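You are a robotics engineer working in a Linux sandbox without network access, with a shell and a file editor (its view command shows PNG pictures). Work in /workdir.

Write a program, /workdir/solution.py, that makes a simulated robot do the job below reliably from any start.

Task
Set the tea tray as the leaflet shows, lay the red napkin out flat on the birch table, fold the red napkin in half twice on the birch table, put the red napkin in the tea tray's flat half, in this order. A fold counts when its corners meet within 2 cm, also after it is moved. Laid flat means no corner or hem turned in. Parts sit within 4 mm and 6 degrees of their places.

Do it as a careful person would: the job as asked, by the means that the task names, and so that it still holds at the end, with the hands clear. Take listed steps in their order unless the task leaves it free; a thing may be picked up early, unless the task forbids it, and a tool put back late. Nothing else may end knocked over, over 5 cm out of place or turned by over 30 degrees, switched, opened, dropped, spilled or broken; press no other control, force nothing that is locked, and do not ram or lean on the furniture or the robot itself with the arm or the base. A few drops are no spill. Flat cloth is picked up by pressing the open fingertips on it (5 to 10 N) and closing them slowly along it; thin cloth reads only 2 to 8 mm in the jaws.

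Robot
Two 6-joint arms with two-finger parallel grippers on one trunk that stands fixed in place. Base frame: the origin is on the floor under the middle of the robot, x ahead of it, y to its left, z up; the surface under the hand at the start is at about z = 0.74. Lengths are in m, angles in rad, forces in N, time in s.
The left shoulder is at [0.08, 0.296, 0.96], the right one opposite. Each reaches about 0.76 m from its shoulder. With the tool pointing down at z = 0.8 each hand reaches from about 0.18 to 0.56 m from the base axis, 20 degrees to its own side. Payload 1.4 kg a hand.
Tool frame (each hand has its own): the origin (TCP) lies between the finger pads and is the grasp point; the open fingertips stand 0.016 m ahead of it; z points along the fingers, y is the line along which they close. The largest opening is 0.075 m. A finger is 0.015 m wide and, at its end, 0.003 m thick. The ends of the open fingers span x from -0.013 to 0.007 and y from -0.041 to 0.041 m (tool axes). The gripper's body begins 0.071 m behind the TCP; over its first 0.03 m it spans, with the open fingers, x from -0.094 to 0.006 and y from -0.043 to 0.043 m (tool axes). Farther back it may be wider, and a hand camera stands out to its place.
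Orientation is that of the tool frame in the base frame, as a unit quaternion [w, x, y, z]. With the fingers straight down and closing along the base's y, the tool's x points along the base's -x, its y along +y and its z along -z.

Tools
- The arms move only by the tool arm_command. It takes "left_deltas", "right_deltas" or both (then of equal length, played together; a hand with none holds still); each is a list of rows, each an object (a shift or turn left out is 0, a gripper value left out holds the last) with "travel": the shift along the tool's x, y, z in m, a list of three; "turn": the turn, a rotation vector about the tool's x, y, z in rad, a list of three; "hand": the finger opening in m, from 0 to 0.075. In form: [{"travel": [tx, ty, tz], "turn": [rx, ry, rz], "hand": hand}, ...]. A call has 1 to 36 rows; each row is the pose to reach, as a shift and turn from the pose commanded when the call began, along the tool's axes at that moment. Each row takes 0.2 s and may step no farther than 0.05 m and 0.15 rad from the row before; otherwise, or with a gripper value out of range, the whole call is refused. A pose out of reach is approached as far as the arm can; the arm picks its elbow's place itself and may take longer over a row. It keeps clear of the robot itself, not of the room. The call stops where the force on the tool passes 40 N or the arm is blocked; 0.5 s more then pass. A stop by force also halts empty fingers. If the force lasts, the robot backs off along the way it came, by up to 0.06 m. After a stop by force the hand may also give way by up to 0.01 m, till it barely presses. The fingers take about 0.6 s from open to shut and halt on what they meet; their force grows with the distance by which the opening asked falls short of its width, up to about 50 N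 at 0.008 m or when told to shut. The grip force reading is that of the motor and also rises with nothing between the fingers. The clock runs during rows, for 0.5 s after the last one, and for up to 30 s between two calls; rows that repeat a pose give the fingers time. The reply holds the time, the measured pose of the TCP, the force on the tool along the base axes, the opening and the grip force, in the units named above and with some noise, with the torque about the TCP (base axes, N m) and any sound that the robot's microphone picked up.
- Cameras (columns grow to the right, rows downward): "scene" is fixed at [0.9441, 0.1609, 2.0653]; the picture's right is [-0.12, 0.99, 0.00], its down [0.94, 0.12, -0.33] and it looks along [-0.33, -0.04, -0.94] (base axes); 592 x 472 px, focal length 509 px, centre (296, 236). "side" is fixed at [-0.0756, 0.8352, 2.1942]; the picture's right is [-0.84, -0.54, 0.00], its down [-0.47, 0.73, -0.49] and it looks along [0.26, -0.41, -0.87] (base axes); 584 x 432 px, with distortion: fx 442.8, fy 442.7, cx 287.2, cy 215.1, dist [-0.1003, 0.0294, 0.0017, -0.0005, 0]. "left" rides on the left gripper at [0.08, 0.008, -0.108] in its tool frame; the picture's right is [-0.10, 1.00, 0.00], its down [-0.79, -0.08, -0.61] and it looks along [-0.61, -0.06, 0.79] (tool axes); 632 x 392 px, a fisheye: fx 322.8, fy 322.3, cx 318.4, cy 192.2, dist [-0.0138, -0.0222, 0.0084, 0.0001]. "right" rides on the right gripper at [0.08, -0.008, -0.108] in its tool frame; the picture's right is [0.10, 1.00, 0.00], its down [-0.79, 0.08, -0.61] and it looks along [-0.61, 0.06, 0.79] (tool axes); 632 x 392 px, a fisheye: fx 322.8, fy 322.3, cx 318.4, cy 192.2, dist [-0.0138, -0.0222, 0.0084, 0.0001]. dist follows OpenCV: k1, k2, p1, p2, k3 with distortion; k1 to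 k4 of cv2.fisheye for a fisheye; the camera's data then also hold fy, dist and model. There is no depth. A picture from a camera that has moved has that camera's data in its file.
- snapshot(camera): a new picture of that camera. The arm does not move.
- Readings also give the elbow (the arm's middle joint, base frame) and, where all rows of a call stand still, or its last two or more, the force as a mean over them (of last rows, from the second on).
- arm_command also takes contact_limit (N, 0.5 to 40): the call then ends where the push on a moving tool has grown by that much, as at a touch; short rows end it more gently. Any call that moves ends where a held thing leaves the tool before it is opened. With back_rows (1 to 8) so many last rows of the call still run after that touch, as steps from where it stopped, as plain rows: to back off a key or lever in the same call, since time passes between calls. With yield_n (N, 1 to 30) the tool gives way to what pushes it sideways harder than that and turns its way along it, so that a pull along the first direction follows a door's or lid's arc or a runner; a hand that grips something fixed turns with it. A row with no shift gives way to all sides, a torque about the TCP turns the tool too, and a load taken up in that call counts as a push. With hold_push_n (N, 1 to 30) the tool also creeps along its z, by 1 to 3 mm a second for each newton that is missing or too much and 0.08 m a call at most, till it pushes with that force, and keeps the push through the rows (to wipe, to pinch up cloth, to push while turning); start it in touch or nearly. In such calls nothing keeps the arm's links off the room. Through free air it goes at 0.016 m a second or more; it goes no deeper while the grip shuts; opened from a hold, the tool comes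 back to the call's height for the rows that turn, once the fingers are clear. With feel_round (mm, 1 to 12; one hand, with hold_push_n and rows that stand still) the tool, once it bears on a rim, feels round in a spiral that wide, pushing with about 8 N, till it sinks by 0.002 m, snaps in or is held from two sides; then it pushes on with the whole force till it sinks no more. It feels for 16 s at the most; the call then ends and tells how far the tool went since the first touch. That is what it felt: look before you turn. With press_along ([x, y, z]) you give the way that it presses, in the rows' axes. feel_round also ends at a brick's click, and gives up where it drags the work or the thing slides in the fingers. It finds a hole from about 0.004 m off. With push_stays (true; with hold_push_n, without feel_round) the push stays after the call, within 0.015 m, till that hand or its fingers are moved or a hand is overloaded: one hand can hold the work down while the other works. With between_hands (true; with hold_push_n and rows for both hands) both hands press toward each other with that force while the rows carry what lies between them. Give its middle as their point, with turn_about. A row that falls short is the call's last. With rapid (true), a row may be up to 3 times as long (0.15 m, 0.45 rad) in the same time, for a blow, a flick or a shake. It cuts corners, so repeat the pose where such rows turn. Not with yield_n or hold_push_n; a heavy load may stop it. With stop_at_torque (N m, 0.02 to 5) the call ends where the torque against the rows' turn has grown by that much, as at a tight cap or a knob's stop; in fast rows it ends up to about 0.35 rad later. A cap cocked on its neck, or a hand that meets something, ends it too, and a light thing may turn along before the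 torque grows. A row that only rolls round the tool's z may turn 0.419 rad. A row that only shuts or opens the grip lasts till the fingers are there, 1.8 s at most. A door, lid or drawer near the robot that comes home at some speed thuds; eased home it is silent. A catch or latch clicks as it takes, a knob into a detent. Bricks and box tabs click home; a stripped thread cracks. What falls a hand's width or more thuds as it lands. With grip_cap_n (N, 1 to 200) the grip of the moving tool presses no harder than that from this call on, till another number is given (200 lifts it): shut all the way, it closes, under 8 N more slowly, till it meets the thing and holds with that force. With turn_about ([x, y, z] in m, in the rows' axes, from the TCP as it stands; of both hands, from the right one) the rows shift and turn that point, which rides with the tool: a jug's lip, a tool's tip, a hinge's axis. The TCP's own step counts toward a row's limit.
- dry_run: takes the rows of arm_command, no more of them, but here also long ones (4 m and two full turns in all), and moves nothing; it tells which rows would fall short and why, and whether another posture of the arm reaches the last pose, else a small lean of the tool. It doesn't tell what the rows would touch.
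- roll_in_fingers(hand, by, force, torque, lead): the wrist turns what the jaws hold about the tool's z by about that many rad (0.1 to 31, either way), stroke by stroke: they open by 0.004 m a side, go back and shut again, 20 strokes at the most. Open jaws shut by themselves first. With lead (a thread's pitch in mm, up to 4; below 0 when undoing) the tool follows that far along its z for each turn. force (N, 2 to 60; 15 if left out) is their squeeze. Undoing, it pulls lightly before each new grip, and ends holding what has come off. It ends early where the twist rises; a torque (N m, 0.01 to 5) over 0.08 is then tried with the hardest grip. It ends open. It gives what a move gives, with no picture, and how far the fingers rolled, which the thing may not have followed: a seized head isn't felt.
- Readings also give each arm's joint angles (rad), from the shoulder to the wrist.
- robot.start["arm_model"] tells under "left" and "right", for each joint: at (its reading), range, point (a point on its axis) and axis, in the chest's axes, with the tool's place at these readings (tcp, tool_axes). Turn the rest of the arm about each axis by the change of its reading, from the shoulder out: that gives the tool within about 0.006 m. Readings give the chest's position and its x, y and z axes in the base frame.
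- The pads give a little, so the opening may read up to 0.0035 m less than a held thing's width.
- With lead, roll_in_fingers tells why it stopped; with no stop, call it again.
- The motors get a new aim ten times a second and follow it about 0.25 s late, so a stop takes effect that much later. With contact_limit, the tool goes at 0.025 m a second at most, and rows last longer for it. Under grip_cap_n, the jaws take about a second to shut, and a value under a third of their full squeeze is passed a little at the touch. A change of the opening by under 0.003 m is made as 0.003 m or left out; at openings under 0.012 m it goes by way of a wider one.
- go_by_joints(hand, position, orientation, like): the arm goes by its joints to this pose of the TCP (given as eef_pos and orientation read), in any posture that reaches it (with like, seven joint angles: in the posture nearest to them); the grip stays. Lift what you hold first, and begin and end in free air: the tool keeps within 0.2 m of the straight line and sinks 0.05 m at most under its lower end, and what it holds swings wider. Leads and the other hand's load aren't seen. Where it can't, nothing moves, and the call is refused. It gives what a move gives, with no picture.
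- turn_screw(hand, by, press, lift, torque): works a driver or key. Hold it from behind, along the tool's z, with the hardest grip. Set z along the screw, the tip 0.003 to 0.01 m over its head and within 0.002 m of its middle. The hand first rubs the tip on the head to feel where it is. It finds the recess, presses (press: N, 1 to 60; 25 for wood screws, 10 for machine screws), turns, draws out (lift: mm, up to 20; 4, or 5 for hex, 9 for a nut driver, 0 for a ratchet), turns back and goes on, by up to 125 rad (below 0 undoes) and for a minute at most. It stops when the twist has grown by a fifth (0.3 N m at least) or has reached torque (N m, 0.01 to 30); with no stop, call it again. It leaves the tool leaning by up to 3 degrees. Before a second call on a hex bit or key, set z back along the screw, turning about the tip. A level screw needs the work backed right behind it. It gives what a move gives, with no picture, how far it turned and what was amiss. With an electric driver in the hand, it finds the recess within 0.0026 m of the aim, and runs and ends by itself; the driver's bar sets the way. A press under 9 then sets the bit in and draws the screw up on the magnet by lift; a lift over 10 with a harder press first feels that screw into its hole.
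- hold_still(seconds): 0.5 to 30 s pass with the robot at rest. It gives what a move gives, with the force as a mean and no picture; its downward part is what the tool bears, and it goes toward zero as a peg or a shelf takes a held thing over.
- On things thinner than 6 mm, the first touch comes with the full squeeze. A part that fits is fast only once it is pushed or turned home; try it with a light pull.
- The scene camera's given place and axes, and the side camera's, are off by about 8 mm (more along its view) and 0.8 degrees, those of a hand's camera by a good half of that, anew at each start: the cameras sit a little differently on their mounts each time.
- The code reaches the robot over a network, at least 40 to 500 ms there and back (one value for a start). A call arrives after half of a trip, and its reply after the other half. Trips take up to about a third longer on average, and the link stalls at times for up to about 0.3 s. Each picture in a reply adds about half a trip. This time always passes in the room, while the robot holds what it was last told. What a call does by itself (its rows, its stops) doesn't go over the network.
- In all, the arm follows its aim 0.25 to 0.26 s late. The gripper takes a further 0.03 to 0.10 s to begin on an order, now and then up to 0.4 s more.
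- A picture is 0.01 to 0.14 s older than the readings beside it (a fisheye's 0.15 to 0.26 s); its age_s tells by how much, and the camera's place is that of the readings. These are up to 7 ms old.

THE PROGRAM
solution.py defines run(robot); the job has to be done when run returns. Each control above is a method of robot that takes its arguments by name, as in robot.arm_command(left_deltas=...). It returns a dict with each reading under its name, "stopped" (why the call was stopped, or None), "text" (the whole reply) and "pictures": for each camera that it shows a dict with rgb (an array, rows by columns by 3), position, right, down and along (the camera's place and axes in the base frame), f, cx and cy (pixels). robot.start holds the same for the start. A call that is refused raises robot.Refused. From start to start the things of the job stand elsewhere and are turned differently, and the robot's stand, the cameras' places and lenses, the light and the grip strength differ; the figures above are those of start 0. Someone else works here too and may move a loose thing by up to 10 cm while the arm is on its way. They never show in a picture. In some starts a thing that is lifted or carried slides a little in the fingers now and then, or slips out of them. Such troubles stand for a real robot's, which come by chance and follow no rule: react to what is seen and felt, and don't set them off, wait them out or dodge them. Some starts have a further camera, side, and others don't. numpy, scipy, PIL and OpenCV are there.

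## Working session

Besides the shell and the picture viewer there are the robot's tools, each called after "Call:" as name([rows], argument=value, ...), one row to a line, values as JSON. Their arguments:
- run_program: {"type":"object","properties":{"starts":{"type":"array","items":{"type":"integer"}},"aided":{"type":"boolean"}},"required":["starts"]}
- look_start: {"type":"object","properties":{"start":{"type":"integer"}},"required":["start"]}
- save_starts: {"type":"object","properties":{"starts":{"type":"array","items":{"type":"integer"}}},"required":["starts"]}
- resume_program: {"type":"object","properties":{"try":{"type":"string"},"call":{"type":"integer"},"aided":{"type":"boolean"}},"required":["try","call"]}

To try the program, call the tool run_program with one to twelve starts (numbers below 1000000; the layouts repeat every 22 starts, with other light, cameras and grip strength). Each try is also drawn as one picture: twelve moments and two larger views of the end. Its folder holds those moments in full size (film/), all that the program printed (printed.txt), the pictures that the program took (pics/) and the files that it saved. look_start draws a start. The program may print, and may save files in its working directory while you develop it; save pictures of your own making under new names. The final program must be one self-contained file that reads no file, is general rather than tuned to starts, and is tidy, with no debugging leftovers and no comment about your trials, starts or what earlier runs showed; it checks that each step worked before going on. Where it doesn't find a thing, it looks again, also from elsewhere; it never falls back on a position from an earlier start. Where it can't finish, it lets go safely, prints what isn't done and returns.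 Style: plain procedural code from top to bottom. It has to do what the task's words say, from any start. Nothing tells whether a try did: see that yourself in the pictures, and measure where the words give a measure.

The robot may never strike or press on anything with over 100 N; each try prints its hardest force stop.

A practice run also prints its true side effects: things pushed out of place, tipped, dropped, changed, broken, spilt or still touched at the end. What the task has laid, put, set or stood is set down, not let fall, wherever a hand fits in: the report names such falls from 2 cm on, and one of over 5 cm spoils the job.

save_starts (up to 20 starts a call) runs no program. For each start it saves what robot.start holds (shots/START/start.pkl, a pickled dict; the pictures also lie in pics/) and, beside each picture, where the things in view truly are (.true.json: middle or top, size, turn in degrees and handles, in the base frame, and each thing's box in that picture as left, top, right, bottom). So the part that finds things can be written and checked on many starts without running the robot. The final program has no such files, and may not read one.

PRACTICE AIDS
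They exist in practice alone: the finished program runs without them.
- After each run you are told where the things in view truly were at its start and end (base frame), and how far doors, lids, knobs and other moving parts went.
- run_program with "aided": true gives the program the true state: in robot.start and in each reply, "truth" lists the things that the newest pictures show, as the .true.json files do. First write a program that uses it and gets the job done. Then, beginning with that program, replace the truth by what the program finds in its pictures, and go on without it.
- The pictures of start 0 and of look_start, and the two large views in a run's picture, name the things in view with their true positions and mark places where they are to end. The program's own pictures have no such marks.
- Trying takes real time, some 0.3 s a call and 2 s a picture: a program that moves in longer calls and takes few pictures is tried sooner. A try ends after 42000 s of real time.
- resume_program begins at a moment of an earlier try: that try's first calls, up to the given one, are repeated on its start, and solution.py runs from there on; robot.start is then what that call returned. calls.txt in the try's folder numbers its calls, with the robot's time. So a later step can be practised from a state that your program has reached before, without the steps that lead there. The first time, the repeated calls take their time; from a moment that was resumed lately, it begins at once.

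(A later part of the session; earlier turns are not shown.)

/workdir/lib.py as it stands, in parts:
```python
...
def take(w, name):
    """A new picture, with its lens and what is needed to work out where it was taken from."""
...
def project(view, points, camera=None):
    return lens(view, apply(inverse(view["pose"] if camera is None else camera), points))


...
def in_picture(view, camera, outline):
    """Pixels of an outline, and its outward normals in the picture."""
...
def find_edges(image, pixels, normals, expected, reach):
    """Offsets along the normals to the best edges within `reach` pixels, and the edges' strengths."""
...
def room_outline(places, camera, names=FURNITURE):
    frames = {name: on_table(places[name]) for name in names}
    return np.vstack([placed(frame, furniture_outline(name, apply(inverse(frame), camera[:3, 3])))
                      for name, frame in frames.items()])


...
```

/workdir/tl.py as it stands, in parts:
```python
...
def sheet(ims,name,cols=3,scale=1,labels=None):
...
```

```bash
cd /workdir && cat src/b_vision.py src/c_room.py
```

```text
# ---------------------------------------------------------------- cameras

def stated_pose(picture):
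    axes = np.transpose([picture["right"], picture["down"], picture["along"]])
    return pose(picture["position"], Rotation.from_matrix(axes).as_matrix())


def take(w, name):
    """A new picture, with its lens and what is needed to work out where it was taken from."""
    picture = w["robot"].snapshot(camera=name)["pictures"][name]
    view = {"name": name, "rgb": picture["rgb"].astype(np.float32), "stated": stated_pose(picture),
            "focal": np.array([picture["f"], picture.get("fy", picture["f"])]),
            "centre": np.array([picture["cx"], picture["cy"]]) - 0.5,
            "dist": picture.get("dist"), "fisheye": picture.get("model") == "fisheye",
            "joints": {hand: joints_now(w, hand) for hand in HANDS},
            "openings": {hand: opening(w, hand) for hand in HANDS}}
    view["pose"] = camera_pose(w, view, w["errors"][name])
    view["free"] = free_area(w, view)
    return view


def camera_pose(w, view, errors):
    name = view["name"]
    if name in HANDS:
        return correction(w["arms"][name], errors, view["joints"][name]) @ view["stated"] @ small_motion(errors[15:])
    return view["stated"] @ small_motion(errors)


def lens(view, local):
    """Pixels of points that are given in the camera's own axes."""
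    x, y, z = local[..., 0], local[..., 1], local[..., 2]
    k = view["dist"]
    if view["fisheye"]:
        radius = np.hypot(x, y) + 1e-12
        angle = np.arctan2(radius, z)
        a2 = np.minimum(angle * angle, 2.2)
        scale = angle * (1 + a2 * (k[0] + a2 * (k[1] + a2 * (k[2] + a2 * k[3])))) / radius
        x, y = x * scale, y * scale
    else:
        x, y = x / np.maximum(z, 0.01), y / np.maximum(z, 0.01)
        if k is not None:
            r2 = np.minimum(x * x + y * y, 1.5)
            scale = 1 + r2 * (k[0] + r2 * (k[1] + r2 * k[4]))
            x, y = (x * scale + 2 * k[2] * x * y + k[3] * (r2 + 2 * x * x),
                    y * scale + 2 * k[3] * x * y + k[2] * (r2 + 2 * y * y))
    return np.stack([x, y], -1) * view["focal"] + view["centre"]


def project(view, points, camera=None):
    return lens(view, apply(inverse(view["pose"] if camera is None else camera), points))


def sample(image, pixels):
    """Image values at any array of pixels; zero outside the picture."""
    shape = pixels.shape[:-1]
    flat = np.clip(pixels.reshape(-1, 2), -9, 9999).astype(np.float32)
    grid = np.vstack([flat, np.zeros((1000 - len(flat) % 1000, 2), np.float32)]).reshape(-1, 1000, 2)
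    values = cv2.remap(image, grid, None, cv2.INTER_LINEAR)
    return values.reshape((-1,) + image.shape[2:])[:len(flat)].reshape(shape + image.shape[2:])


def box_corners(xs, ys, zs):
    return np.array([(x, y, z) for x in xs for y in ys for z in zs], float)


def hand_solids(width):
    """Convex pieces of the gripper in the tool frame: two fingers, the body, the camera on its stalk."""
    fingers = [np.vstack([box_corners((-0.006, 0.007), (inner, inner + side * 0.003), (TIP,)),
                          box_corners((-0.032, 0.007), (inner, inner + side * 0.009), (-0.02,)),
                          box_corners((-0.088, 0.007), (inner, inner + side * 0.027), (-0.062,))])
               for side, inner in ((-1, -width / 2), (1, width / 2))]
    pieces = [finger[part] for finger in fingers for part in (slice(0, 8), slice(4, 12))]
    return pieces + [box_corners((-0.094, 0.008), (-0.05, 0.05), (-0.062, -0.1))]


def paint_out(mask, view, camera, points):
    """Clear from a mask the picture of a convex solid."""
    shares = np.linspace(0, 1, 6)[:, None, None, None]
    local = apply(inverse(camera), (points[:, None] * shares + points[None] * (1 - shares)).reshape(-1, 3))
    local = local[local[:, 2] > 0.005]
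    if len(local):
        cv2.fillConvexPoly(mask, cv2.convexHull(np.clip(lens(view, local), -3000, 3000).astype(np.int32)), 0)


def free_area(w, view):
    """1 where the picture shows the room, 0 where the robot or the lens's rim is in the way."""
    mask = np.ones(view["rgb"].shape[:2], np.uint8)
    if view["fisheye"]:
        rows, columns = np.indices(mask.shape)
        mask[np.hypot(columns - view["centre"][0], rows - view["centre"][1]) > view["focal"][0]] = 0
    for hand in HANDS:
        tip, places = forward(w["arms"][hand], view["joints"][hand] + w["errors"][hand][:6])
        if hand == view["name"]:
            for solid in hand_solids(view["openings"][hand]):
                paint_out(mask, view, w["mounts"][hand] @ small_motion(w["errors"][hand][15:]), solid)
            continue
        stalk = box_corners((0.0, 0.105), (-0.022, 0.022), (-0.1, -0.135))
        for solid in hand_solids(view["openings"][hand]) + [stalk]:
            paint_out(mask, view, view["pose"], apply(tip, solid))
        ball = 0.05 * unit(box_corners((-1, 0, 1), (-1, 0, 1), (-1, 0, 1)))[::2]
        chain = np.vstack([places[1:], apply(tip, (-0.044, 0, -0.1))])
        for a, b in zip(chain, chain[1:]):
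            paint_out(mask, view, view["pose"], np.vstack([a + ball, b + ball]))
    margin = 9 if view["name"] in HANDS else 5
    return cv2.erode(mask, np.ones((margin, margin), np.uint8), borderValue=0).astype(np.float32)


# ---------------------------------------------------------------- fitting outlines to pictures
# An outline is an array with one row per point: place (3), direction of the edge (3), outward
# direction (3), and the colour step that is expected on going outward (3; zeros for any step).

ANY = (0, 0, 0)
BRIGHTER = np.array([0.5, 0.5, 0.0])


def outline_of(points, along, outward, step):
    return np.hstack([np.broadcast_to(np.asarray(a, float), np.shape(points)) for a in (points, along, outward, step)])


def edge(a, b, outward, step, count=24):
    return outline_of(np.linspace(a, b, count), unit(np.subtract(b, a)), outward, step)


def spokes(count):
    angles = np.arange(count) * 2 * np.pi / count
    return np.stack([np.cos(angles), np.sin(angles), 0 * angles], 1)


def ring(centre, radius, step, count=40):
    outward = spokes(count)
    return outline_of(centre + radius * outward, outward[:, [1, 0, 2]] * (-1, 1, 0), outward, step)


def placed(matrix, outline):
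    turn = matrix[:3, :3].T
    return np.hstack([apply(matrix, outline[:, :3]), outline[:, 3:6] @ turn, outline[:, 6:9] @ turn, outline[:, 9:]])


def in_picture(view, camera, outline):
    """Pixels of an outline, and its outward normals in the picture."""
    points = outline[:, :3]
    pixels, ahead, outside = project(view, [points, points + 1e-4 * outline[:, 3:6], points + 1e-4 * outline[:, 6:9]],
                                     camera)
    normals = unit((ahead - pixels)[:, ::-1] * (1, -1))
    return pixels, normals * np.where(np.sum((outside - pixels) * normals, 1) < 0, -1, 1)[:, None]


def step_strength(steps, expected):
    """How well colour steps (points, ..., 3) agree with the steps expected at those points."""
    expected = expected.reshape((len(expected),) + (1,) * (steps.ndim - 2) + (3,))
    return np.where(expected.any(-1), np.sum(steps * expected, -1), np.linalg.norm(steps, axis=-1) / 1.7)


def find_edges(image, pixels, normals, expected, reach):
    """Offsets along the normals to the best edges within `reach` pixels, and the edges' strengths."""
    offsets = np.arange(-reach - 1.5, reach + 1.51, 0.5)
    line = pixels[:, None] + offsets[None, :, None] * normals[:, None]
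    sideways = (normals[:, ::-1] * (1, -1))[:, None]
    profile = sample(image, np.array([line - sideways, line, line + sideways])).mean(0)
    strength, offsets = step_strength(profile[:, 4:] - profile[:, :-4], expected), offsets[3:-3]
    before, here, after = strength[:, :-2], strength[:, 1:-1], strength[:, 2:]
    merit = np.where((here >= before) & (here > after), np.sqrt(np.maximum(here, 0)), 0)
    best = np.arange(len(pixels)), np.argmax(merit * np.exp(-0.5 * (offsets / (0.8 * reach)) ** 2), 1)
    bend = np.minimum(before[best] - 2 * here[best] + after[best], -1e-6)
    fine = np.clip(0.25 * (before[best] - after[best]) / bend, -0.25, 0.25)
    return offsets[best[1]] + fine, merit[best] ** 2


def fit(x, sigma, models, reaches, expected=None):
    """Adjust parameters x until outlines lie on the edges in their pictures.

    Each model is (view, indices of the parameters it uses, function of x that gives the camera's pose, the
    outline and which of its points can be seen). Returns x, its covariance, and for each model which points
    were looked for and which of them were found.
    """
    expected = x if expected is None else expected
    for reach in reaches:
        systems = []
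        for view, used, model in models:
            camera, outline, seen = model(x)
            pixels, normals = in_picture(view, camera, outline)
            seen = seen & (sample(view["free"], pixels) > 0.99)
            offsets, strengths = find_edges(view["rgb"], pixels, normals, outline[:, 9:], reach)
            slopes = np.zeros((len(pixels), len(x)))
            for index in used:
                camera, outline, _ = model(x + 1e-6 * (np.arange(len(x)) == index))
                slopes[:, index] = np.sum((project(view, outline[:, :3], camera) - pixels) * normals, 1) / 1e-6
            systems.append((slopes, offsets, seen * np.clip((strengths - 3) / 12, 0, 1), seen))
        slopes, offsets, weights, _ = (np.concatenate(part) for part in zip(*systems))
        change = np.zeros(len(x))
        for spread in (0.7, 0.45, 0.3, 0.2, 0.2):
            trust = weights / (1 + ((offsets - slopes @ change) / (spread * reach)) ** 2) ** 2
            normal = slopes.T @ (slopes * trust[:, None]) + np.diag(sigma ** -2.0)
            change = np.linalg.solve(normal, slopes.T @ (offsets * trust) + (expected - x) / sigma ** 2)
        x = x + change
    found = [(seen, (weights > 0.25) & (np.abs(offsets - slopes @ change) < 0.9))
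             for slopes, offsets, weights, seen in systems]
    return x, np.linalg.inv(normal), found


def agreement(found):
    """The share of the points looked for that were found, and their number."""
    hits = sum(int(good.sum()) for _, good in found)
    return hits / max(1, sum(int(seen.sum()) for seen, _ in found)), hits


def match_scores(view, outline, candidates, blur, camera=None):
    """How well an outline fits at each set of candidate points (candidates, points, 3)."""
    camera = view["pose"] if camera is None else camera
    image = np.log(cv2.GaussianBlur(view["rgb"], (0, 0), blur) + 20)
    normals = 1.3 * blur * in_picture(view, camera, outline)[1]
    pixels = project(view, candidates, camera)
    steps = sample(image, pixels + normals) - sample(image, pixels - normals)
    strength = np.clip(step_strength(steps.swapaxes(0, 1), outline[:, 9:]).T, -0.1, 0.25)
    free = cv2.erode(view["free"], np.ones((int(2 * blur) + 1,) * 2, np.uint8), borderValue=0)
    return np.sum(strength * sample(free, pixels), 1)


def grid(*ranges):
    """All combinations of values from -limit to limit, for ranges given as (limit, step)."""
    axes = [np.arange(-round(limit / step), round(limit / step) + 1) * step for limit, step in ranges]
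    return np.stack(np.meshgrid(*axes, indexing="ij"), -1).reshape(-1, len(ranges))


def top_view(view, image, xs, ys, height=0.0):
    """An image of a view redrawn on a level plane; rows run along xs and columns along ys."""
    x, y = np.meshgrid(xs, ys, indexing="ij")
    return sample(image, project(view, np.stack([x, y, np.full_like(x, TABLE_Z + height)], -1)))


# ---------------------------------------------------------------- table, drying board and tray

TABLE = np.array([0.39, 0.59])             # half sizes
BOARD = np.array([0.04, 0.25])
TRAY = np.array([0.11, 0.185])
BOARD_TOP = 0.008
TRAY_FLOOR, TRAY_INSERT, TRAY_RIM = 0.005, 0.014, 0.022
TRAY_INSIDE = np.array([0.103, 0.179])
INSERT_EDGE = 0.0254                       # the flat half lies to the right of this line
RECESSES = {"mint tea tin": (0.0508, 0.1398, 0.0247), "sugar pot": (0.0508, 0.0606, 0.0218),
            "tea cup": (-0.0529, 0.1042, 0.029)}
FURNITURE = ("table", "board", "tray")


def box_outline(half, height, eye, step, counts, inset):
    """The silhouette of a flat box: its foot on the sides that face the eye, its top on the others."""
    edges = []
    for axis in (0, 1):
        for side in (-1, 1):
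            outward, along = side * np.eye(3)[axis], np.eye(3)[1 - axis] * (half[1 - axis] - inset)
            middle = outward * half[axis] + UP * (0 if side * eye[axis] > half[axis] else height)
            edges.append(edge(middle - along, middle + along, outward, step, counts[axis]))
    return np.vstack(edges)


def furniture_outline(name, eye):
    """The outline of the table, board or tray in its own frame, for an eye given in that frame."""
    if name == "table":
        return box_outline(TABLE, 0, eye, -BRIGHTER, (50, 30), 0.02)
    if name == "board":
        return box_outline(BOARD, BOARD_TOP, eye, (0.3, 0.0, -1.0), (36, 8), 0.008)
    edges = [ring((x, y, TRAY_INSERT), radius, BRIGHTER) for x, y, radius in RECESSES.values()]
    edges.append(edge((-0.09, INSERT_EDGE, TRAY_INSERT), (0.09, INSERT_EDGE, TRAY_INSERT), (0, 1, 0), BRIGHTER))
    for side in (-1, 1):
        x, z = side * TRAY_INSIDE[0], TRAY_RIM if side * eye[0] > TRAY_INSIDE[0] else TRAY_INSERT
        edges.append(edge((x, 0.035, z), (x, 0.165, z), (-side, 0, 0), BRIGHTER, 16))
    y, z = TRAY_INSIDE[1], TRAY_RIM if eye[1] > TRAY_INSIDE[1] else TRAY_INSERT
    edges.append(edge((-0.09, y, z), (0.09, y, z), (0, -1, 0), BRIGHTER, 16))
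    return np.vstack(edges + [box_outline(TRAY, TRAY_RIM, eye, BRIGHTER, (24, 14), 0.015)])


def room_outline(places, camera, names=FURNITURE):
    frames = {name: on_table(places[name]) for name in names}
    return np.vstack([placed(frame, furniture_outline(name, apply(inverse(frame), camera[:3, 3])))
                      for name, frame in frames.items()])


def search_furniture(view, name, around, ranges, blur):
    """The best place (x, y, yaw) of the table, board or tray in a picture, among those round a given one."""
    best = (-np.inf, None)
    shifts = grid(*ranges[:2])
    for (yaw,) in grid(ranges[2]):
        place = np.add(around, (0, 0, yaw))
        outline = room_outline({name: place}, view["pose"], [name])[::2]
        scores = match_scores(view, outline, outline[:, :3] + np.c_[shifts, 0 * shifts[:, 0]][:, None], blur)
        if scores.max() > best[0]:
            best = (scores.max(), place + np.r_[shifts[scores.argmax()], 0])
    return best[1]


def fit_furniture(view, name, place):
    """Refine the place of the table, board or tray in one picture; also tells how well it fits."""
    def model(x):
        return view["pose"], room_outline({name: x}, view["pose"], [name]), True

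    place, _, found = fit(place, np.array([0.02, 0.02, 0.1]), [(view, range(3), model)], (5, 4, 3, 2, 2))
    return place, agreement(found)[0]


def find_furniture(w, view, name):
    """Look for the table, board or tray anywhere before the robot."""
    if name == "table":
        around, ranges = (0.65, 0.0, 0), ((0.3, 0.012), (0.4, 0.012), (9 * DEG, 1.5 * DEG))
    else:
        around = w["places"]["table"] + (-0.15, 0, 0)
        ranges = ((0.24, 0.008), (0.4, 0.008), (36 * DEG if name == "tray" else 12 * DEG, 3 * DEG))
    place = search_furniture(view, name, around, ranges, 2.0)
    place = search_furniture(view, name, place, ((0.012, 0.003), (0.012, 0.003), (3 * DEG, DEG)), 1.0)
    return fit_furniture(view, name, place)


# ---------------------------------------------------------------- calibration

def finger_outline(width):
    """The fingertips as their own camera sees them, in the tool frame."""
    back = np.linspace(0.05, 1, 14)
    z, edges = TIP - 0.036 * back, []
    for side in (-1, 1):
        outer = np.c_[0.007 + 0 * z, side * (width / 2 + 0.0014 + 0.0046 * back + 0.0027 * back ** 2), z]
        inner = np.c_[-0.0056 - 0.0262 * back, side * width / 2 + 0 * z, z]
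        end = np.array([0.0047, side * (width / 2 + 0.001), TIP])
        edges += [outline_of(outer, unit(np.gradient(outer, axis=0)), (0, side, 0), BRIGHTER),
                  outline_of(inner, unit(np.gradient(inner, axis=0)), (0, -side, 0), BRIGHTER),
                  edge(end - (0, 0.0004, 0), end + (0, 0.0004, 0), (0.8, 0, 0.6), BRIGHTER, 4)]
    return np.vstack(edges)


def finger_view(w, hand, views):
    """The mean of a hand's pictures, in which only its fingers stay sharp; sets the camera's seat by them."""
    view = dict(views[0], rgb=np.mean([v["rgb"] for v in views], 0), free=np.ones_like(views[0]["free"]))
    outline, mount = finger_outline(view["openings"][hand]), w["mounts"][hand]
    shifts = grid((0.012, 0.001), (0.012, 0.001), (0.018, 0.002))
    scores = match_scores(view, outline, outline[:, :3] - (shifts @ mount[:3, :3].T)[:, None], 1.5, mount)
    w["errors"][hand][15:] = np.r_[shifts[scores.argmax()], 0, 0, 0]
    return view


def rough_turn(w, view):
    """The turn of a hand camera about its own place that best lays the room's outline on the picture."""
    camera = view["pose"]
    for limit, step, blur in ((9 * DEG, 1.5 * DEG, 5.0), (1.5 * DEG, 0.5 * DEG, 2.0)):
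        outline = room_outline(w["places"], camera)[::2]
        turns = Rotation.from_rotvec(grid((limit, step), (limit, step), (limit, step))).as_matrix()
        candidates = (outline[:, :3] - camera[:3, 3]) @ turns + camera[:3, 3]
        best = turns[match_scores(view, outline, candidates, blur, camera).argmax()]
        camera = pose(camera[:3, 3], best @ camera[:3, :3])
    return camera


def adjust(w, views, fingers, reaches):
    """Fit the arms' and cameras' errors and the furniture's places to all pictures at once."""
    blocks = {name: (w["places"][name], w["places"][name], np.array([0.05, 0.05, 0.1])) for name in FURNITURE}
    for name, errors in w["errors"].items():
        sigma = ARM_SIGMA if name in HANDS else np.r_[0.008, 0.008, 0.016, [0.014] * 3]
        blocks[name] = (errors, 0 * errors, sigma)
    ends = np.cumsum([len(block[0]) for block in blocks.values()])
    where = {name: np.arange(end - len(blocks[name][0]), end) for name, end in zip(blocks, ends)}

    def room_model(view):
        def model(x):
            camera = camera_pose(w, view, x[where[view["name"]]])
            return camera, room_outline({name: x[where[name]] for name in FURNITURE}, camera), True
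        return view, np.r_[np.arange(9), where[view["name"]]], model

    def finger_model(view):
        hand = view["name"]
        outline = np.tile(finger_outline(view["openings"][hand]), (3, 1))
        return view, where[hand][15:], lambda x: (w["mounts"][hand] @ small_motion(x[where[hand][15:]]), outline, True)

    x, expected, sigma = (np.concatenate(part) for part in zip(*blocks.values()))
    models = [room_model(view) for view in views] + [finger_model(view) for view in fingers]
    x, _, found = fit(x, sigma, models, reaches, expected)
    w["places"].update({name: x[where[name]] for name in FURNITURE})
    w["errors"].update({name: x[where[name]] for name in w["errors"]})
    for view in views:
        view["pose"] = camera_pose(w, view, w["errors"][view["name"]])
        view["free"] = free_area(w, view)
    return found


def first_errors(w, hand, views):
    """Start an arm's errors from the camera poses that its pictures suggest one by one."""
    seen = []
    for view in views:
        view["free"] = free_area(w, view)
        start = rough_turn(w, view)

        def model(x):
            return start @ small_motion(x), room_outline(w["places"], start), True

        x, covariance, found = fit(np.zeros(6), np.r_[[0.02] * 3, [0.05] * 3], [(view, range(6), model)],
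                                   (12, 9, 7, 5, 4, 3, 2))
        if agreement(found)[0] > 0.45:
            seen.append((view, start @ small_motion(x), np.sqrt(np.diag(covariance)) + np.r_[[0.005] * 3, [0.01] * 3]))
    free = np.arange(15)

    def misfit(x):
        errors = np.r_[x, w["errors"][hand][15:]]
        gaps = [(inverse(camera) @ camera_pose(w, view, errors), sigma) for view, camera, sigma in seen]
        return np.concatenate([x / ARM_SIGMA[free]] + [np.r_[gap[:3, 3], rotvec(gap[:3, :3])] / s for gap, s in gaps])

    w["errors"][hand][free] = least_squares(misfit, np.zeros(15), x_scale=ARM_SIGMA[free], loss="soft_l1").x


def reachable_look(w, hand, position, azimuth, lean):
    """A pose to look from: the one asked for, leaned farther out and drawn in as the arm needs."""
    position = np.array(position, float)
    for _ in range(12):
        for extra in (0, 5 * DEG, 10 * DEG, 15 * DEG):
            target = pose(position, tool(azimuth, lean + extra))
            if joint_room(w, hand, target) > 0.08:
                return target
        position[:2] -= 0.02 * unit(position[:2] - w["arms"][hand]["base"][:2])
    return target


def park(w, hands=HANDS):
    """Take hands up and out to their own sides."""
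    routes = {}
    for hand in hands:
        side, here = 1 if hand == "left" else -1, aim(w, hand)
        high = shifted(here, UP * max(0, 0.92 - here[2, 3]))
        routes[hand] = [high, pose((0.22, side * 0.46, 1.0), tool(side * 45 * DEG, 0))]
    move_hands(w, routes, grips={hand: OPEN for hand in hands}, rest=1)


def calibration_poses(w):
    board, tray, table = (w["places"][name] for name in ("board", "tray", "table"))
    near, right = table[0] - TABLE[0], table[1] - TABLE[1]
    looks = {"left": [(board[0], board[1] + 0.15, 0.95, 25, -15), (board[0], board[1], 0.97, 0, -15),
                      (board[0], board[1] - 0.17, 0.95, -25, -15), (near + 0.15, board[1] - 0.25, 0.92, -60, 15),
                      (tray[0] - 0.08, tray[1] - 0.06, 0.9, 30, 10), (tray[0] - 0.02, tray[1] + 0.12, 0.88, 15, 30),
                      (tray[0] - 0.08, tray[1] + 0.22, 0.92, -35, 10)],
             "right": [(near + 0.1, board[1] - 0.35, 0.95, 60, 0), (near + 0.2, board[1] - 0.36, 0.89, 70, 25),
                       (near + 0.1, board[1] - 0.42, 0.92, 15, -10), (near + 0.04, right + 0.16, 0.95, -40, -15),
                       (near + 0.2, right + 0.25, 0.9, 80, 15), (near + 0.03, right + 0.25, 0.98, 30, -10)]}
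    return {hand: [reachable_look(w, hand, look[:3], look[3] * DEG, look[4] * DEG) for look in looks[hand]]
            for hand in HANDS}


def calibrate(w):
    """Find the furniture, and learn from it how the cameras and the arms differ from their readings."""
    park(w)
    for _ in range(3):
        fixed = [take(w, name) for name in w["fixed"]]
        w["places"] = {}
        for name in FURNITURE:
            w["places"][name], share = find_furniture(w, fixed[0], name)
            print(name, w["places"][name], share)  #DBG
        views, fingers = {}, []
        for hand, targets in calibration_poses(w).items():
            views[hand] = []
            for target in targets:
                move(w, hand, target, grip=OPEN, rest=2)
                views[hand].append(take(w, hand))
            park(w, [hand])
            fingers.append(finger_view(w, hand, views[hand]))
            first_errors(w, hand, views[hand])
        everything = fixed[:1] + views["left"] + views["right"]
        for view in everything:
            view["pose"] = camera_pose(w, view, w["errors"][view["name"]])
        found = adjust(w, everything, fingers, (12, 9, 7, 5, 4, 3, 2, 2))
        shares = [agreement([one])[0] for one in found]
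        print("calibration", np.round(shares, 2), w["places"], w["errors"])  #DBG
        if min(shares) > 0.3 and np.mean(shares) > 0.55:
            return views["left"][:3] + fixed[:1]
    raise RuntimeError("the table, the drying board and the tray could not be made out")
```

Call:
run_program(starts=[0,2,7,18], aided=true)

```text
start 0: the program ran to its end; ended at 130 s after 61 calls; force stops 0; side effects: none; picture: runs/008_start0/film.png
truly, at the start (base frame, m): wooden tea tray middle [0.516, 0.351, 0.751], turned -86.0 degrees; tea cup middle [0.338, 0.543, 0.784], turned 59.0 degrees; mint tea tin middle [0.294, 0.283, 0.778], turned -112.0 degrees; sugar pot middle [0.341, 0.213, 0.77], turned 107.0 degrees; tea infuser middle [0.315, 0.46, 0.775], turned -90.0 degrees; cup lid middle [0.315, 0.37, 0.763], turned -90.0 degrees; sugar pot lid middle [0.285, 0.121, 0.757], turned -139.0 degrees; red napkin middle [0.42, -0.223, 0.756], its own corners [[0.445, -0.117, 0.765], [0.452, -0.228, 0.741], [0.47, -0.364, 0.75], [0.321, -0.165, 0.741]], 35% lying open; birch table top [0.63, 0.17, 0.74], turned -90.0 degrees; tea tray's flat half top [0.522, 0.274, 0.745], turned -86.0 degrees; drying board middle [0.315, 0.34, 0.744], turned -90.0 degrees
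truly, at the end (base frame, m): wooden tea tray middle [0.516, 0.351, 0.751], turned -86.0 degrees; tea cup middle [0.338, 0.543, 0.784], turned 59.0 degrees; mint tea tin middle [0.294, 0.283, 0.778], turned -112.0 degrees; sugar pot middle [0.341, 0.213, 0.77], turned 107.0 degrees; tea infuser middle [0.315, 0.46, 0.775], turned -90.0 degrees; cup lid middle [0.315, 0.37, 0.763], turned -90.0 degrees; sugar pot lid middle [0.285, 0.121, 0.757], turned -139.0 degrees; red napkin middle [0.42, -0.223, 0.756], its own corners [[0.445, -0.117, 0.765], [0.452, -0.228, 0.741], [0.47, -0.364, 0.75], [0.321, -0.165, 0.741]], 35% lying open; birch table top [0.63, 0.17, 0.74], turned -90.0 degrees; tea tray's flat half top [0.522, 0.274, 0.745], turned -86.0 degrees; moisture meter middle [0.25, -0.617, 0.91], turned 90.0 degrees; copper watering jug middle [0.038, -0.681, 0.962], turned -70.0 degrees; drying board middle [0.315, 0.34, 0.744], turned -90.0 degrees; seedling tray middle [0.52, -0.66, 0.934], turned 90.0 degrees; soaking bowl middle [-0.17, -0.63, 0.928], turned 90.0 degrees

start 2: the program ran to its end; ended at 63 s after 31 calls; force stops 0; side effects: none; picture: runs/008_start2/film.png
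truly, at the start (base frame, m): wooden tea tray middle [0.506, 0.338, 0.751], turned -89.0 degrees; tea cup middle [0.294, 0.544, 0.784], turned 162.0 degrees; mint tea tin middle [0.306, 0.262, 0.778], turned -24.0 degrees; sugar pot middle [0.303, 0.187, 0.77], turned -137.0 degrees; tea infuser middle [0.293, 0.449, 0.775], turned -5.0 degrees; cup lid middle [0.281, 0.362, 0.763], turned 121.0 degrees; sugar pot lid middle [0.277, 0.111, 0.757], turned 56.0 degrees; red napkin middle [0.441, -0.239, 0.758], its own corners [[0.493, -0.146, 0.749], [0.486, -0.255, 0.741], [0.436, -0.402, 0.741], [0.358, -0.151, 0.741]], 37% lying open; birch table top [0.63, 0.17, 0.74], turned -90.0 degrees; tea tray's flat half top [0.508, 0.261, 0.745], turned -89.0 degrees; drying board middle [0.315, 0.34, 0.744], turned -90.0 degrees
truly, at the end (base frame, m): wooden tea tray middle [0.506, 0.338, 0.751], turned -89.0 degrees; tea cup middle [0.294, 0.544, 0.784], turned 162.0 degrees; mint tea tin middle [0.306, 0.262, 0.778], turned -24.0 degrees; sugar pot middle [0.303, 0.187, 0.77], turned -137.0 degrees; tea infuser middle [0.293, 0.449, 0.775], turned -5.0 degrees; cup lid middle [0.281, 0.362, 0.763], turned 121.0 degrees; sugar pot lid middle [0.277, 0.111, 0.757], turned 56.0 degrees; red napkin middle [0.441, -0.239, 0.758], its own corners [[0.493, -0.146, 0.749], [0.486, -0.255, 0.741], [0.436, -0.402, 0.741], [0.358, -0.151, 0.741]], 37% lying open; birch table top [0.63, 0.17, 0.74], turned -90.0 degrees; tea tray's flat half top [0.508, 0.261, 0.745], turned -89.0 degrees; moisture meter middle [0.25, -0.617, 0.91], turned 90.0 degrees; copper watering jug middle [0.038, -0.681, 0.962], turned -70.0 degrees; drying board middle [0.315, 0.34, 0.744],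 turned -90.0 degrees; seedling tray middle [0.52, -0.66, 0.934], turned 90.0 degrees; soaking bowl middle [-0.17, -0.63, 0.928], turned 90.0 degrees

start 7: the program ran to its end; ended at 70 s after 31 calls; force stops 0; side effects: none; picture: runs/008_start7/film.png
truly, at the start (base frame, m): wooden tea tray middle [0.664, 0.275, 0.751], turned -96.0 degrees; tea cup middle [0.444, 0.467, 0.784], turned -176.0 degrees; mint tea tin middle [0.41, 0.175, 0.775], turned -36.0 degrees; sugar pot middle [0.465, 0.104, 0.77], turned -90.0 degrees; tea infuser middle [0.406, 0.366, 0.771], turned 122.0 degrees; cup lid middle [0.468, 0.256, 0.763], turned -102.0 degrees; sugar pot lid middle [0.448, -0.021, 0.754], turned 94.0 degrees; red napkin middle [0.521, -0.326, 0.76], its own corners [[0.564, -0.221, 0.749], [0.545, -0.319, 0.741], [0.541, -0.467, 0.778], [0.465, -0.267, 0.741]], 32% lying open; birch table top [0.78, 0.07, 0.74], turned -90.0 degrees; tea tray's flat half top [0.656, 0.199, 0.745], turned -96.0 degrees; drying board middle [0.465, 0.24, 0.744], turned -90.0 degrees
truly, at the end (base frame, m): wooden tea tray middle [0.664, 0.275, 0.751], turned -96.0 degrees; tea cup middle [0.444, 0.467, 0.784], turned -176.0 degrees; mint tea tin middle [0.41, 0.175, 0.775], turned -36.0 degrees; sugar pot middle [0.465, 0.104, 0.77], turned -90.0 degrees; tea infuser middle [0.406, 0.366, 0.771], turned 122.0 degrees; cup lid middle [0.468, 0.256, 0.763], turned -102.0 degrees; sugar pot lid middle [0.448, -0.021, 0.754], turned 94.0 degrees; red napkin middle [0.521, -0.326, 0.76], its own corners [[0.564, -0.221, 0.749], [0.545, -0.319, 0.741], [0.541, -0.467, 0.778], [0.465, -0.267, 0.741]], 32% lying open; birch table top [0.78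, 0.07, 0.74], turned -90.0 degrees; tea tray's flat half top [0.656, 0.199, 0.745], turned -96.0 degrees; moisture meter middle [0.4, -0.717, 0.91], turned 90.0 degrees; copper watering jug middle [0.188, -0.781, 0.962], turned -70.0 degrees; soaking bowl middle [-0.02, -0.73, 0.928], turned 90.0 degrees; drying board middle [0.465, 0.24, 0.744], turned -90.0 degrees

start 18: the program ran to its end; ended at 181 s after 91 calls; force stops 0; side effects: none; picture: runs/008_start18/film.png
truly, at the start (base frame, m): wooden tea tray middle [0.51, 0.28, 0.751], turned -90.0 degrees; tea cup middle [0.28, 0.523, 0.784], turned -36.0 degrees; mint tea tin middle [0.287, 0.224, 0.778], turned 73.0 degrees; sugar pot middle [0.366, 0.229, 0.767], turned -149.0 degrees; tea infuser middle [0.277, 0.395, 0.775], turned -7.0 degrees; cup lid middle [0.315, 0.32, 0.763], turned -90.0 degrees; sugar pot lid middle [0.279, 0.072, 0.757], turned -150.0 degrees; red napkin middle [0.372, -0.265, 0.76], its own corners [[0.409, -0.164, 0.755], [0.388, -0.268, 0.741], [0.401, -0.412, 0.77], [0.314, -0.208, 0.741]], 30% lying open; birch table top [0.63, 0.12, 0.74], turned -90.0 degrees; tea tray's flat half top [0.51, 0.204, 0.745], turned -90.0 degrees; drying board middle [0.315, 0.29, 0.744], turned -90.0 degrees
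truly, at the end (base frame, m): wooden tea tray middle [0.51, 0.28, 0.751], turned -90.0 degrees; tea cup middle [0.28, 0.523, 0.784], turned -36.0 degrees; mint tea tin middle [0.287, 0.224, 0.778], turned 73.0 degrees; sugar pot middle [0.366, 0.229, 0.767], turned -149.0 degrees; tea infuser middle [0.277, 0.395, 0.775], turned -7.0 degrees; cup lid middle [0.315, 0.32, 0.763], turned -90.0 degrees; sugar pot lid middle [0.279, 0.072, 0.757], turned -150.0 degrees; red napkin middle [0.372, -0.265, 0.76], its own corners [[0.409, -0.164, 0.755], [0.388, -0.268, 0.741], [0.401, -0.412, 0.77], [0.314, -0.208, 0.741]], 30% lying open; birch table top [0.63, 0.12, 0.74], turned -90.0 degrees; tea tray's flat half top [0.51, 0.204, 0.745], turned -90.0 degrees; moisture meter middle [0.25, -0.667, 0.91], turned 90.0 degrees; copper watering jug middle [0.038, -0.731, 0.962], turned -70.0 degrees; drying board middle [0.315, 0.29, 0.744], turned -90.0 degrees; seedling tray middle [0.52, -0.71, 0.934], turned 90.0 degrees
```

```bash
cd /workdir && for s in 0 2 7 18; do echo == $s; cut -c1-900 runs/008_start$s/dbg.txt; done; cat tl.py
```

```text
== 0
table [ 0.62    0.1753 -0.0103] 0.609271523178808
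board [ 0.3121  0.3466 -0.0115] 0.5568181818181818
tray [0.5165 0.3519 0.0668] 0.8470149253731343
calibration [0.69 0.58 0.67 0.75 0.18 0.25 0.61 0.59 0.65 0.75 0.72 0.78 0.46 0.41 0.95 1.  ] {'table': array([ 0.6246,  0.1671, -0.0135]), 'board': array([ 0.3203,  0.3467, -0.0143]), 'tray': array([0.5237, 0.3476, 0.0562])} {'left': array([ 0.0165,  0.0164, -0.0007, -0.0287,  0.0183, -0.042 ,  0.0011,  0.0647,  0.0037, -0.0025, -0.0014,  0.0007,  0.0018, -0.012 , -0.0004, -0.0003,  0.0016,  0.0215,
       -0.0031,  0.001 ,  0.0042]), 'right': array([-0.0205,  0.0132,  0.0088,  0.0065, -0.0056, -0.0357,  0.0151,  0.0326,  0.0166,  0.0014,  0.0019,  0.001 ,  0.0083,  0.0007, -0.0005,  0.0025,  0.0036, -0.0071,
        0.0013,  0.0009, -0.003 ]), 'scene': array([-0.0041,  0.008 ,  0.0079,  0.0024,  0.0016,  0.0083]), 'side': array([0., 0., 0., 0., 0., 0.])}
table [ 0.6356  0.1672 -0.0141] 0.7074829931972789
board [ 0.3201  0.3468 -0.0204] 0.5340909090909091
tray [0.5239 0.3476 0.0606] 0.753731343283582
calibration [0.66 0.67 0.65 0.68 0.68 0.47 0.58 0.59 0.59 0.72 0.71 0.79 0.77 0.5  0.94 1.  ] {'table': array([ 0.6249,  0.165 , -0.0159]), 'board': array([ 0.322 ,  0.3467, -0.0168]), 'tray': array([0.5255, 0.3465, 0.0543])} {'left': array([ 0.0212,  0.0275, -0.0159, -0.0208,  0.0162, -0.04  ,  0.005 ,  0.0539,  0.0108, -0.0027, -0.0011, -0.0009,  0.0044, -0.0179, -0.0005, -0.0005,  0.0018,  0.0213,
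       -0.0017,  0.0025,  0.0046]), 'right': array([-0.0196,  0.0191,  0.0038,  0.0102, -0.0033, -0.0291,  0.0081,  0.0246,  0.0138,  0.0015,  0.0015,  0.0026,  0.0083, -0.0037, -0.0005,  0.0019,  0.0038, -0.0072,
        0.002 ,  0.0046, -0.002 ]), 'scene': array([-0.0041,  0.0093,  0.0071,  0.0029,  0.0008,  0.0117]), 'side': array([0., 0., 0., 0., 0., 0.])}
CHECKPOINT cal call 61 t 130.2
== 2
table [ 0.6114  0.1511 -0.0077] 0.6126760563380281
board [ 0.3073  0.336  -0.0075] 0.5753424657534246
tray [0.501  0.3326 0.0123] 0.8283582089552238
calibration [0.7  0.63 0.68 0.68 0.44 0.39 0.69 0.73 0.83 0.65 0.62 0.68 0.8  0.5  0.94 0.98] {'table': array([0.6247, 0.1921, 0.0186]), 'board': array([0.3159, 0.352 , 0.0179]), 'tray': array([0.5096, 0.3497, 0.0416])} {'left': array([-0.0163,  0.0435,  0.0048, -0.0124,  0.0022,  0.0426, -0.0036,  0.0814, -0.0177,  0.0013,  0.0036,  0.0039,  0.0073, -0.0285,  0.0004,  0.0039, -0.0038,  0.0041,
       -0.0013,  0.0048, -0.0007]), 'right': array([ 0.0067,  0.0159, -0.0166, -0.0511, -0.0138,  0.0742,  0.0222,  0.045 ,  0.0137, -0.0025, -0.0018, -0.0019,  0.005 , -0.0084,  0.0002,  0.002 , -0.0031, -0.0001,
        0.0036, -0.006 ,  0.0029]), 'scene': array([ 0.0151, -0.0051,  0.0309,  0.0052, -0.0267, -0.0168]), 'side': array([0., 0., 0., 0., 0., 0.])}
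CHECKPOINT cal call 31 t 63.4
== 7
table [ 0.7722  0.0683 -0.0019] 0.56875
board [ 0.4446  0.2316 -0.0028] 0.8522727272727273
tray [ 0.6474  0.2659 -0.1114] 1.0
calibration [0.72 0.7  0.62 0.69 0.36 0.66 0.7  0.7  0.76 0.7  0.68 0.39 0.75 0.31 0.88 0.97] {'table': array([0.7658, 0.091 , 0.0104]), 'board': array([0.4583, 0.249 , 0.0123]), 'tray': array([ 0.6594,  0.2861, -0.0957])} {'left': array([-0.0053,  0.033 , -0.0283,  0.0479,  0.014 , -0.0013,  0.012 ,  0.0153,  0.0065, -0.0005,  0.0029, -0.0003,  0.0034, -0.0184,  0.0001,  0.0005,  0.0015, -0.0082,
        0.0043, -0.0086, -0.0051]), 'right': array([-0.0005, -0.0323,  0.0431, -0.0369, -0.0346,  0.0188,  0.0242,  0.0095,  0.0081,  0.0004, -0.0026,  0.0017,  0.0021,  0.0008, -0.    ,  0.0006,  0.    ,  0.0001,
        0.0115, -0.0096,  0.001 ]), 'scene': array([-0.0031,  0.0016,  0.0199, -0.0034,  0.0209, -0.0038]), 'side': array([0., 0., 0., 0., 0., 0.])}
CHECKPOINT cal call 31 t 70.0
== 18
  !! 1 3.2 ['head pan, tilt: [0.133, 1.052]']
table [ 0.6213  0.1132 -0.015 ] 0.5394736842105263
board [ 0.3168  0.2942 -0.0165] 0.5
tray [ 0.514   0.2788 -0.0128] 0.8097014925373134
  !! 4 10.2 ['head pan, tilt: [0.133, 1.052]']
  !! 6 12.6 ['head pan, tilt: [0.133, 1.052]']
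  !! 8 15.1 ['head pan, tilt: [0.133, 1.052]']
  !! 10 17.9 ['head pan, tilt: [0.133, 1.052]']
  !! 12 22.3 ['head pan, tilt: [0.133, 1.052]']
  !! 14 24.8 ['head pan, tilt: [0.133, 1.052]']
  !! 16 27.9 ['head pan, tilt: [0.133, 1.052]']
  !! 18 31.6 ['head pan, tilt: [0.133, 1.052]']
  !! 19 38.0 ['head pan, tilt: [0.133, 1.052]']
  !! 21 40.3 ['head pan, tilt: [0.133, 1.052]']
  !! 23 43.8 ['head pan, tilt: [0.133, 1.052]']
  !! 25 47.1 ['head pan, tilt: [0.133, 1.052]']
  !! 27 52.3 ['head pan, tilt: [0.133, 1.052]']
  !! 29 55.7 ['head pan, tilt: [0.133, 1.052]']
  !! 31 59.1 ['head pan, tilt: [0.133, 1.052]']
calibration [0.76 0.6  0.75 0.74 0.49 0.27 0.71 0.74 0.73 0.74 0.68 0.54 0.48 0.31 1.   0.92] {'table': array([ 0.627 ,  0.13  , -0.0036]), 'board': array([ 0.3208,  0.294 , -0.0051]), 'tray': array([ 0.5177,  0.2807, -0.0022])} {'left': array([ 0.0032,  0.0291,  0.0179, -0.0444,  0.0071,  0.0034, -0.005 ,  0.0799, -0.0173,  0.001 , -0.0002,  0.0024,  0.0058, -0.0261, -0.0001, -0.0005, -0.0032, -0.0124,
       -0.005 ,  0.0023, -0.0011]), 'right': array([ 0.0035,  0.0021, -0.0026, -0.0309,  0.0374, -0.0181,  0.0183,  0.0239, -0.0101, -0.0014,  0.0017, -0.0011,  0.0089,  0.0052,  0.0001, -0.0025,  0.0022, -0.0003,
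        0.0031,  0.0037, -0.0053]), 'scene': array([ 0.0118,  0.0009,  0.0137,  0.0062, -0.017 , -0.0049]), 'side': array([0., 0., 0., 0., 0., 0.])}
table [ 0.6279  0.1299 -0.0061] 0.8235294117647058
board [ 0.3206  0.2961 -0.0096] 0.5340909090909091
tray [ 0.5174  0.2809 -0.001 ] 0.8097014925373134
  !! 34 72.2 ['head pan, tilt: [0.133, 1.052]']
  !! 36 74.5 ['head pan, tilt: [0.133, 1.052]']
  !! 38 77.0 ['head pan, tilt: [0.133, 1.052]']
  !! 40 79.7 ['head pan, tilt: [0.133, 1.052]']
  !! 42 84.1 ['head pan, tilt: [0.133, 1.052]']
  !! 44 86.6 ['head pan, tilt: [0.133, 1.052]']
  !! 46 89.7 ['head pan, tilt: [0.133, 1.052]']
  !! 48 93.5 ['head pan, tilt: [0.133, 1.052]']
  !! 49 99.9 ['head pan, tilt: [0.133, 1.052]']
  !! 51 102.2 ['head pan, tilt: [0.133, 1.052]']
  !! 53 106.0 ['head pan, tilt: [0.133, 1.052]']
  !! 55 109.3 ['head pan, tilt: [0.133, 1.052]']
  !! 57 114.4 ['head pan, tilt: [0.133, 1.052]']
  !! 59 117.6 ['head pan, tilt: [0.133, 1.052]']
  !! 61 121.1 ['head pan, tilt: [0.133, 1.052]']
calibration [0.74 0.6  0.7  0.75 0.57 0.25 0.68 0.72 0.71 0.75 0.66 0.76 0.39 0.28 1.   0.97] {'table': array([ 0.6246,  0.1256, -0.0091]), 'board': array([ 0.3197,  0.2902, -0.0099]), 'tray': array([ 0.5166,  0.2775, -0.0065])} {'left': array([ 0.009 ,  0.0226,  0.0232, -0.0479,  0.0063,  0.0035,  0.0123,  0.0602, -0.0041,  0.0004, -0.0003,  0.0036,  0.0042, -0.026 , -0.0002, -0.0008, -0.003 , -0.0126,
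       -0.0038,  0.0043, -0.001 ]), 'right': array([-0.0003, -0.0048,  0.0125, -0.0265,  0.0376, -0.0195,  0.0205,  0.0209,  0.0036, -0.0005,  0.0018, -0.0005,  0.0122, -0.0008, -0.    , -0.0024,  0.0017, -0.0002,
        0.0004,  0.0034, -0.0056]), 'scene': array([ 0.0104,  0.0024,  0.0119,  0.0051, -0.0125,  0.    ]), 'side': array([0., 0., 0., 0., 0., 0.])}
table [ 0.6258  0.1255 -0.0123] 0.8169934640522876
board [ 0.3196  0.2942 -0.0154] 0.5340909090909091
tray [ 0.5161  0.2776 -0.007 ] 0.7985074626865671
  !! 64 132.2 ['head pan, tilt: [0.133, 1.052]']
  !! 66 134.5 ['head pan, tilt: [0.133, 1.052]']
  !! 68 137.0 ['head pan, tilt: [0.133, 1.052]']
  !! 70 139.7 ['head pan, tilt: [0.133, 1.052]']
  !! 72 144.0 ['head pan, tilt: [0.133, 1.052]']
  !! 74 146.5 ['head pan, tilt: [0.133, 1.052]']
  !! 76 149.6 ['head pan, tilt: [0.133, 1.052]']
  !! 78 153.3 ['head pan, tilt: [0.133, 1.052]']
  !! 79 159.6 ['head pan, tilt: [0.133, 1.052]']
  !! 81 161.9 ['head pan, tilt: [0.133, 1.052]']
  !! 83 165.4 ['head pan, tilt: [0.133, 1.052]']
  !! 85 168.8 ['head pan, tilt: [0.133, 1.052]']
  !! 87 173.9 ['head pan, tilt: [0.133, 1.052]']
  !! 89 177.0 ['head pan, tilt: [0.133, 1.052]']
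  !! 91 180.5 ['head pan, tilt: [0.133, 1.052]']
calibration [0.75 0.67 0.68 0.68 0.47 0.32 0.73 0.68 0.71 0.72 0.68 0.65 0.51 0.44 1.   0.94] {'table': array([ 0.6262,  0.1272, -0.007 ]), 'board': array([ 0.321 ,  0.2936, -0.0072]), 'tray': array([ 0.5179,  0.2784, -0.0049])} {'left': array([ 0.0087,  0.0315,  0.0144, -0.0457,  0.0081,  0.0061,  0.0076,  0.057 , -0.0071,  0.0006, -0.0011,  0.004 ,  0.0044, -0.0281, -0.0002, -0.0007, -0.0029, -0.0126,
       -0.0033,  0.0038, -0.0009]), 'right': array([ 0.0011,  0.0064,  0.0006, -0.0282,  0.0357, -0.0162,  0.021 ,  0.013 ,  0.0047, -0.0009,  0.0028,  0.0006,  0.0105, -0.0008,  0.    , -0.0023,  0.0019, -0.0003,
        0.0013,  0.0025, -0.0052]), 'scene': array([ 0.0122,  0.0015,  0.0131,  0.0058, -0.015 , -0.0016]), 'side': array([0., 0., 0., 0., 0., 0.])}
CHECKPOINT cal call 91 t 180.5
import pickle,cv2,numpy as np,glob,json
np.set_printoptions(precision=4,suppress=True,linewidth=160)
def load(run):
    return pickle.load(open(glob.glob(f'runs/{run}*/log.pkl')[0],'rb'))
def snaps(run): return [e for e in load(run) if e[0]=='snap']
def sheet(ims,name,cols=3,scale=1,labels=None):
    ims=[np.ascontiguousarray(i[:,:,::-1]) for i in ims]
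    h=max(i.shape[0] for i in ims); w=max(i.shape[1] for i in ims)
    out=np.zeros((h*((len(ims)+cols-1)//cols),w*cols,3),np.uint8)
    for k,i in enumerate(ims):
        cv2.putText(i,str(labels[k] if labels else k),(5,20),0,0.6,(0,255,255),2)
        out[k//cols*h:k//cols*h+i.shape[0],k%cols*w:k%cols*w+i.shape[1]]=i
    cv2.imwrite('v/'+name+'.png',cv2.resize(out,None,fx=scale,fy=scale,interpolation=cv2.INTER_AREA if scale<1 else cv2.INTER_CUBIC))
```

```bash
cd /workdir && cat > dv.py <<'EOF'
import pickle,cv2,numpy as np,glob,json
from lib import *
from tl import sheet
np.set_printoptions(precision=4,suppress=True,linewidth=170)
def load(run): return pickle.load(open(glob.glob(f'runs/{run}/log.pkl')[0],'rb'))
def world(run,tag):
    return pickle.load(open(f'runs/{run}/w_{tag}.pkl','rb'))
class One:
    def __init__(s,r): s.r=r
    def snapshot(s,camera): return s.r
def view_at(w,log,i):
    j=max(k for k in range(i) if 'left_eef_pos' in log[k][2])
    w['reading']=log[j][2]; w['robot']=One(log[i][2])
    v=take(w,log[i][1]['camera']); v['call']=i; v['truth']={t['name']:t for t in log[i][2].get('truth') or []}
    return v
def views(w,log,names=None):
    return [view_at(w,log,i) for i,e in enumerate(log) if e[0]=='snapshot' and (names is None or e[1]['camera'] in names)]
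def draw(view,outline,good=None,scale=2,camera=None,im=None,color=None):
    if im is None: im=cv2.resize(np.clip(view['rgb'],0,255).astype(np.uint8),None,fx=scale,fy=scale,interpolation=cv2.INTER_CUBIC)
    px=project(view,outline[:,:3],camera)
    for k,p in enumerate(px):
        if abs(p).max()<3000:
            c=color or ((0,255,0) if good is None or good[k] else (255,0,255))
            cv2.circle(im,tuple(np.round(((p+.5)*scale-.5)*16).astype(int)),16,c,-1,cv2.LINE_AA,4)
    return im
def alltruth(log):
    T={}
    for e in log:
        for t in e[2].get('truth') or []: T.setdefault(t['name'],t)
    return T
EOF
cat > t1.py <<'EOF'
from dv import *
import sys
run=sys.argv[1]
log=load(run); w=world(run,'cal'); vs=views(w,log,('scene','left','right'))[-14:]
ims=[]
for v in vs:
    o=room_outline(w['places'],v['pose'])
    px,n=in_picture(v,v['pose'],o)
    off,st=find_edges(v['rgb'],px,n,o[:,9:],2)
    ims.append(draw(v,o,(abs(off)<.9)&(st>6),scale=1))
sheet(ims,'a',cols=3,scale=1)
EOF
python t1.py 008_start2
```

```text
(no output)
```

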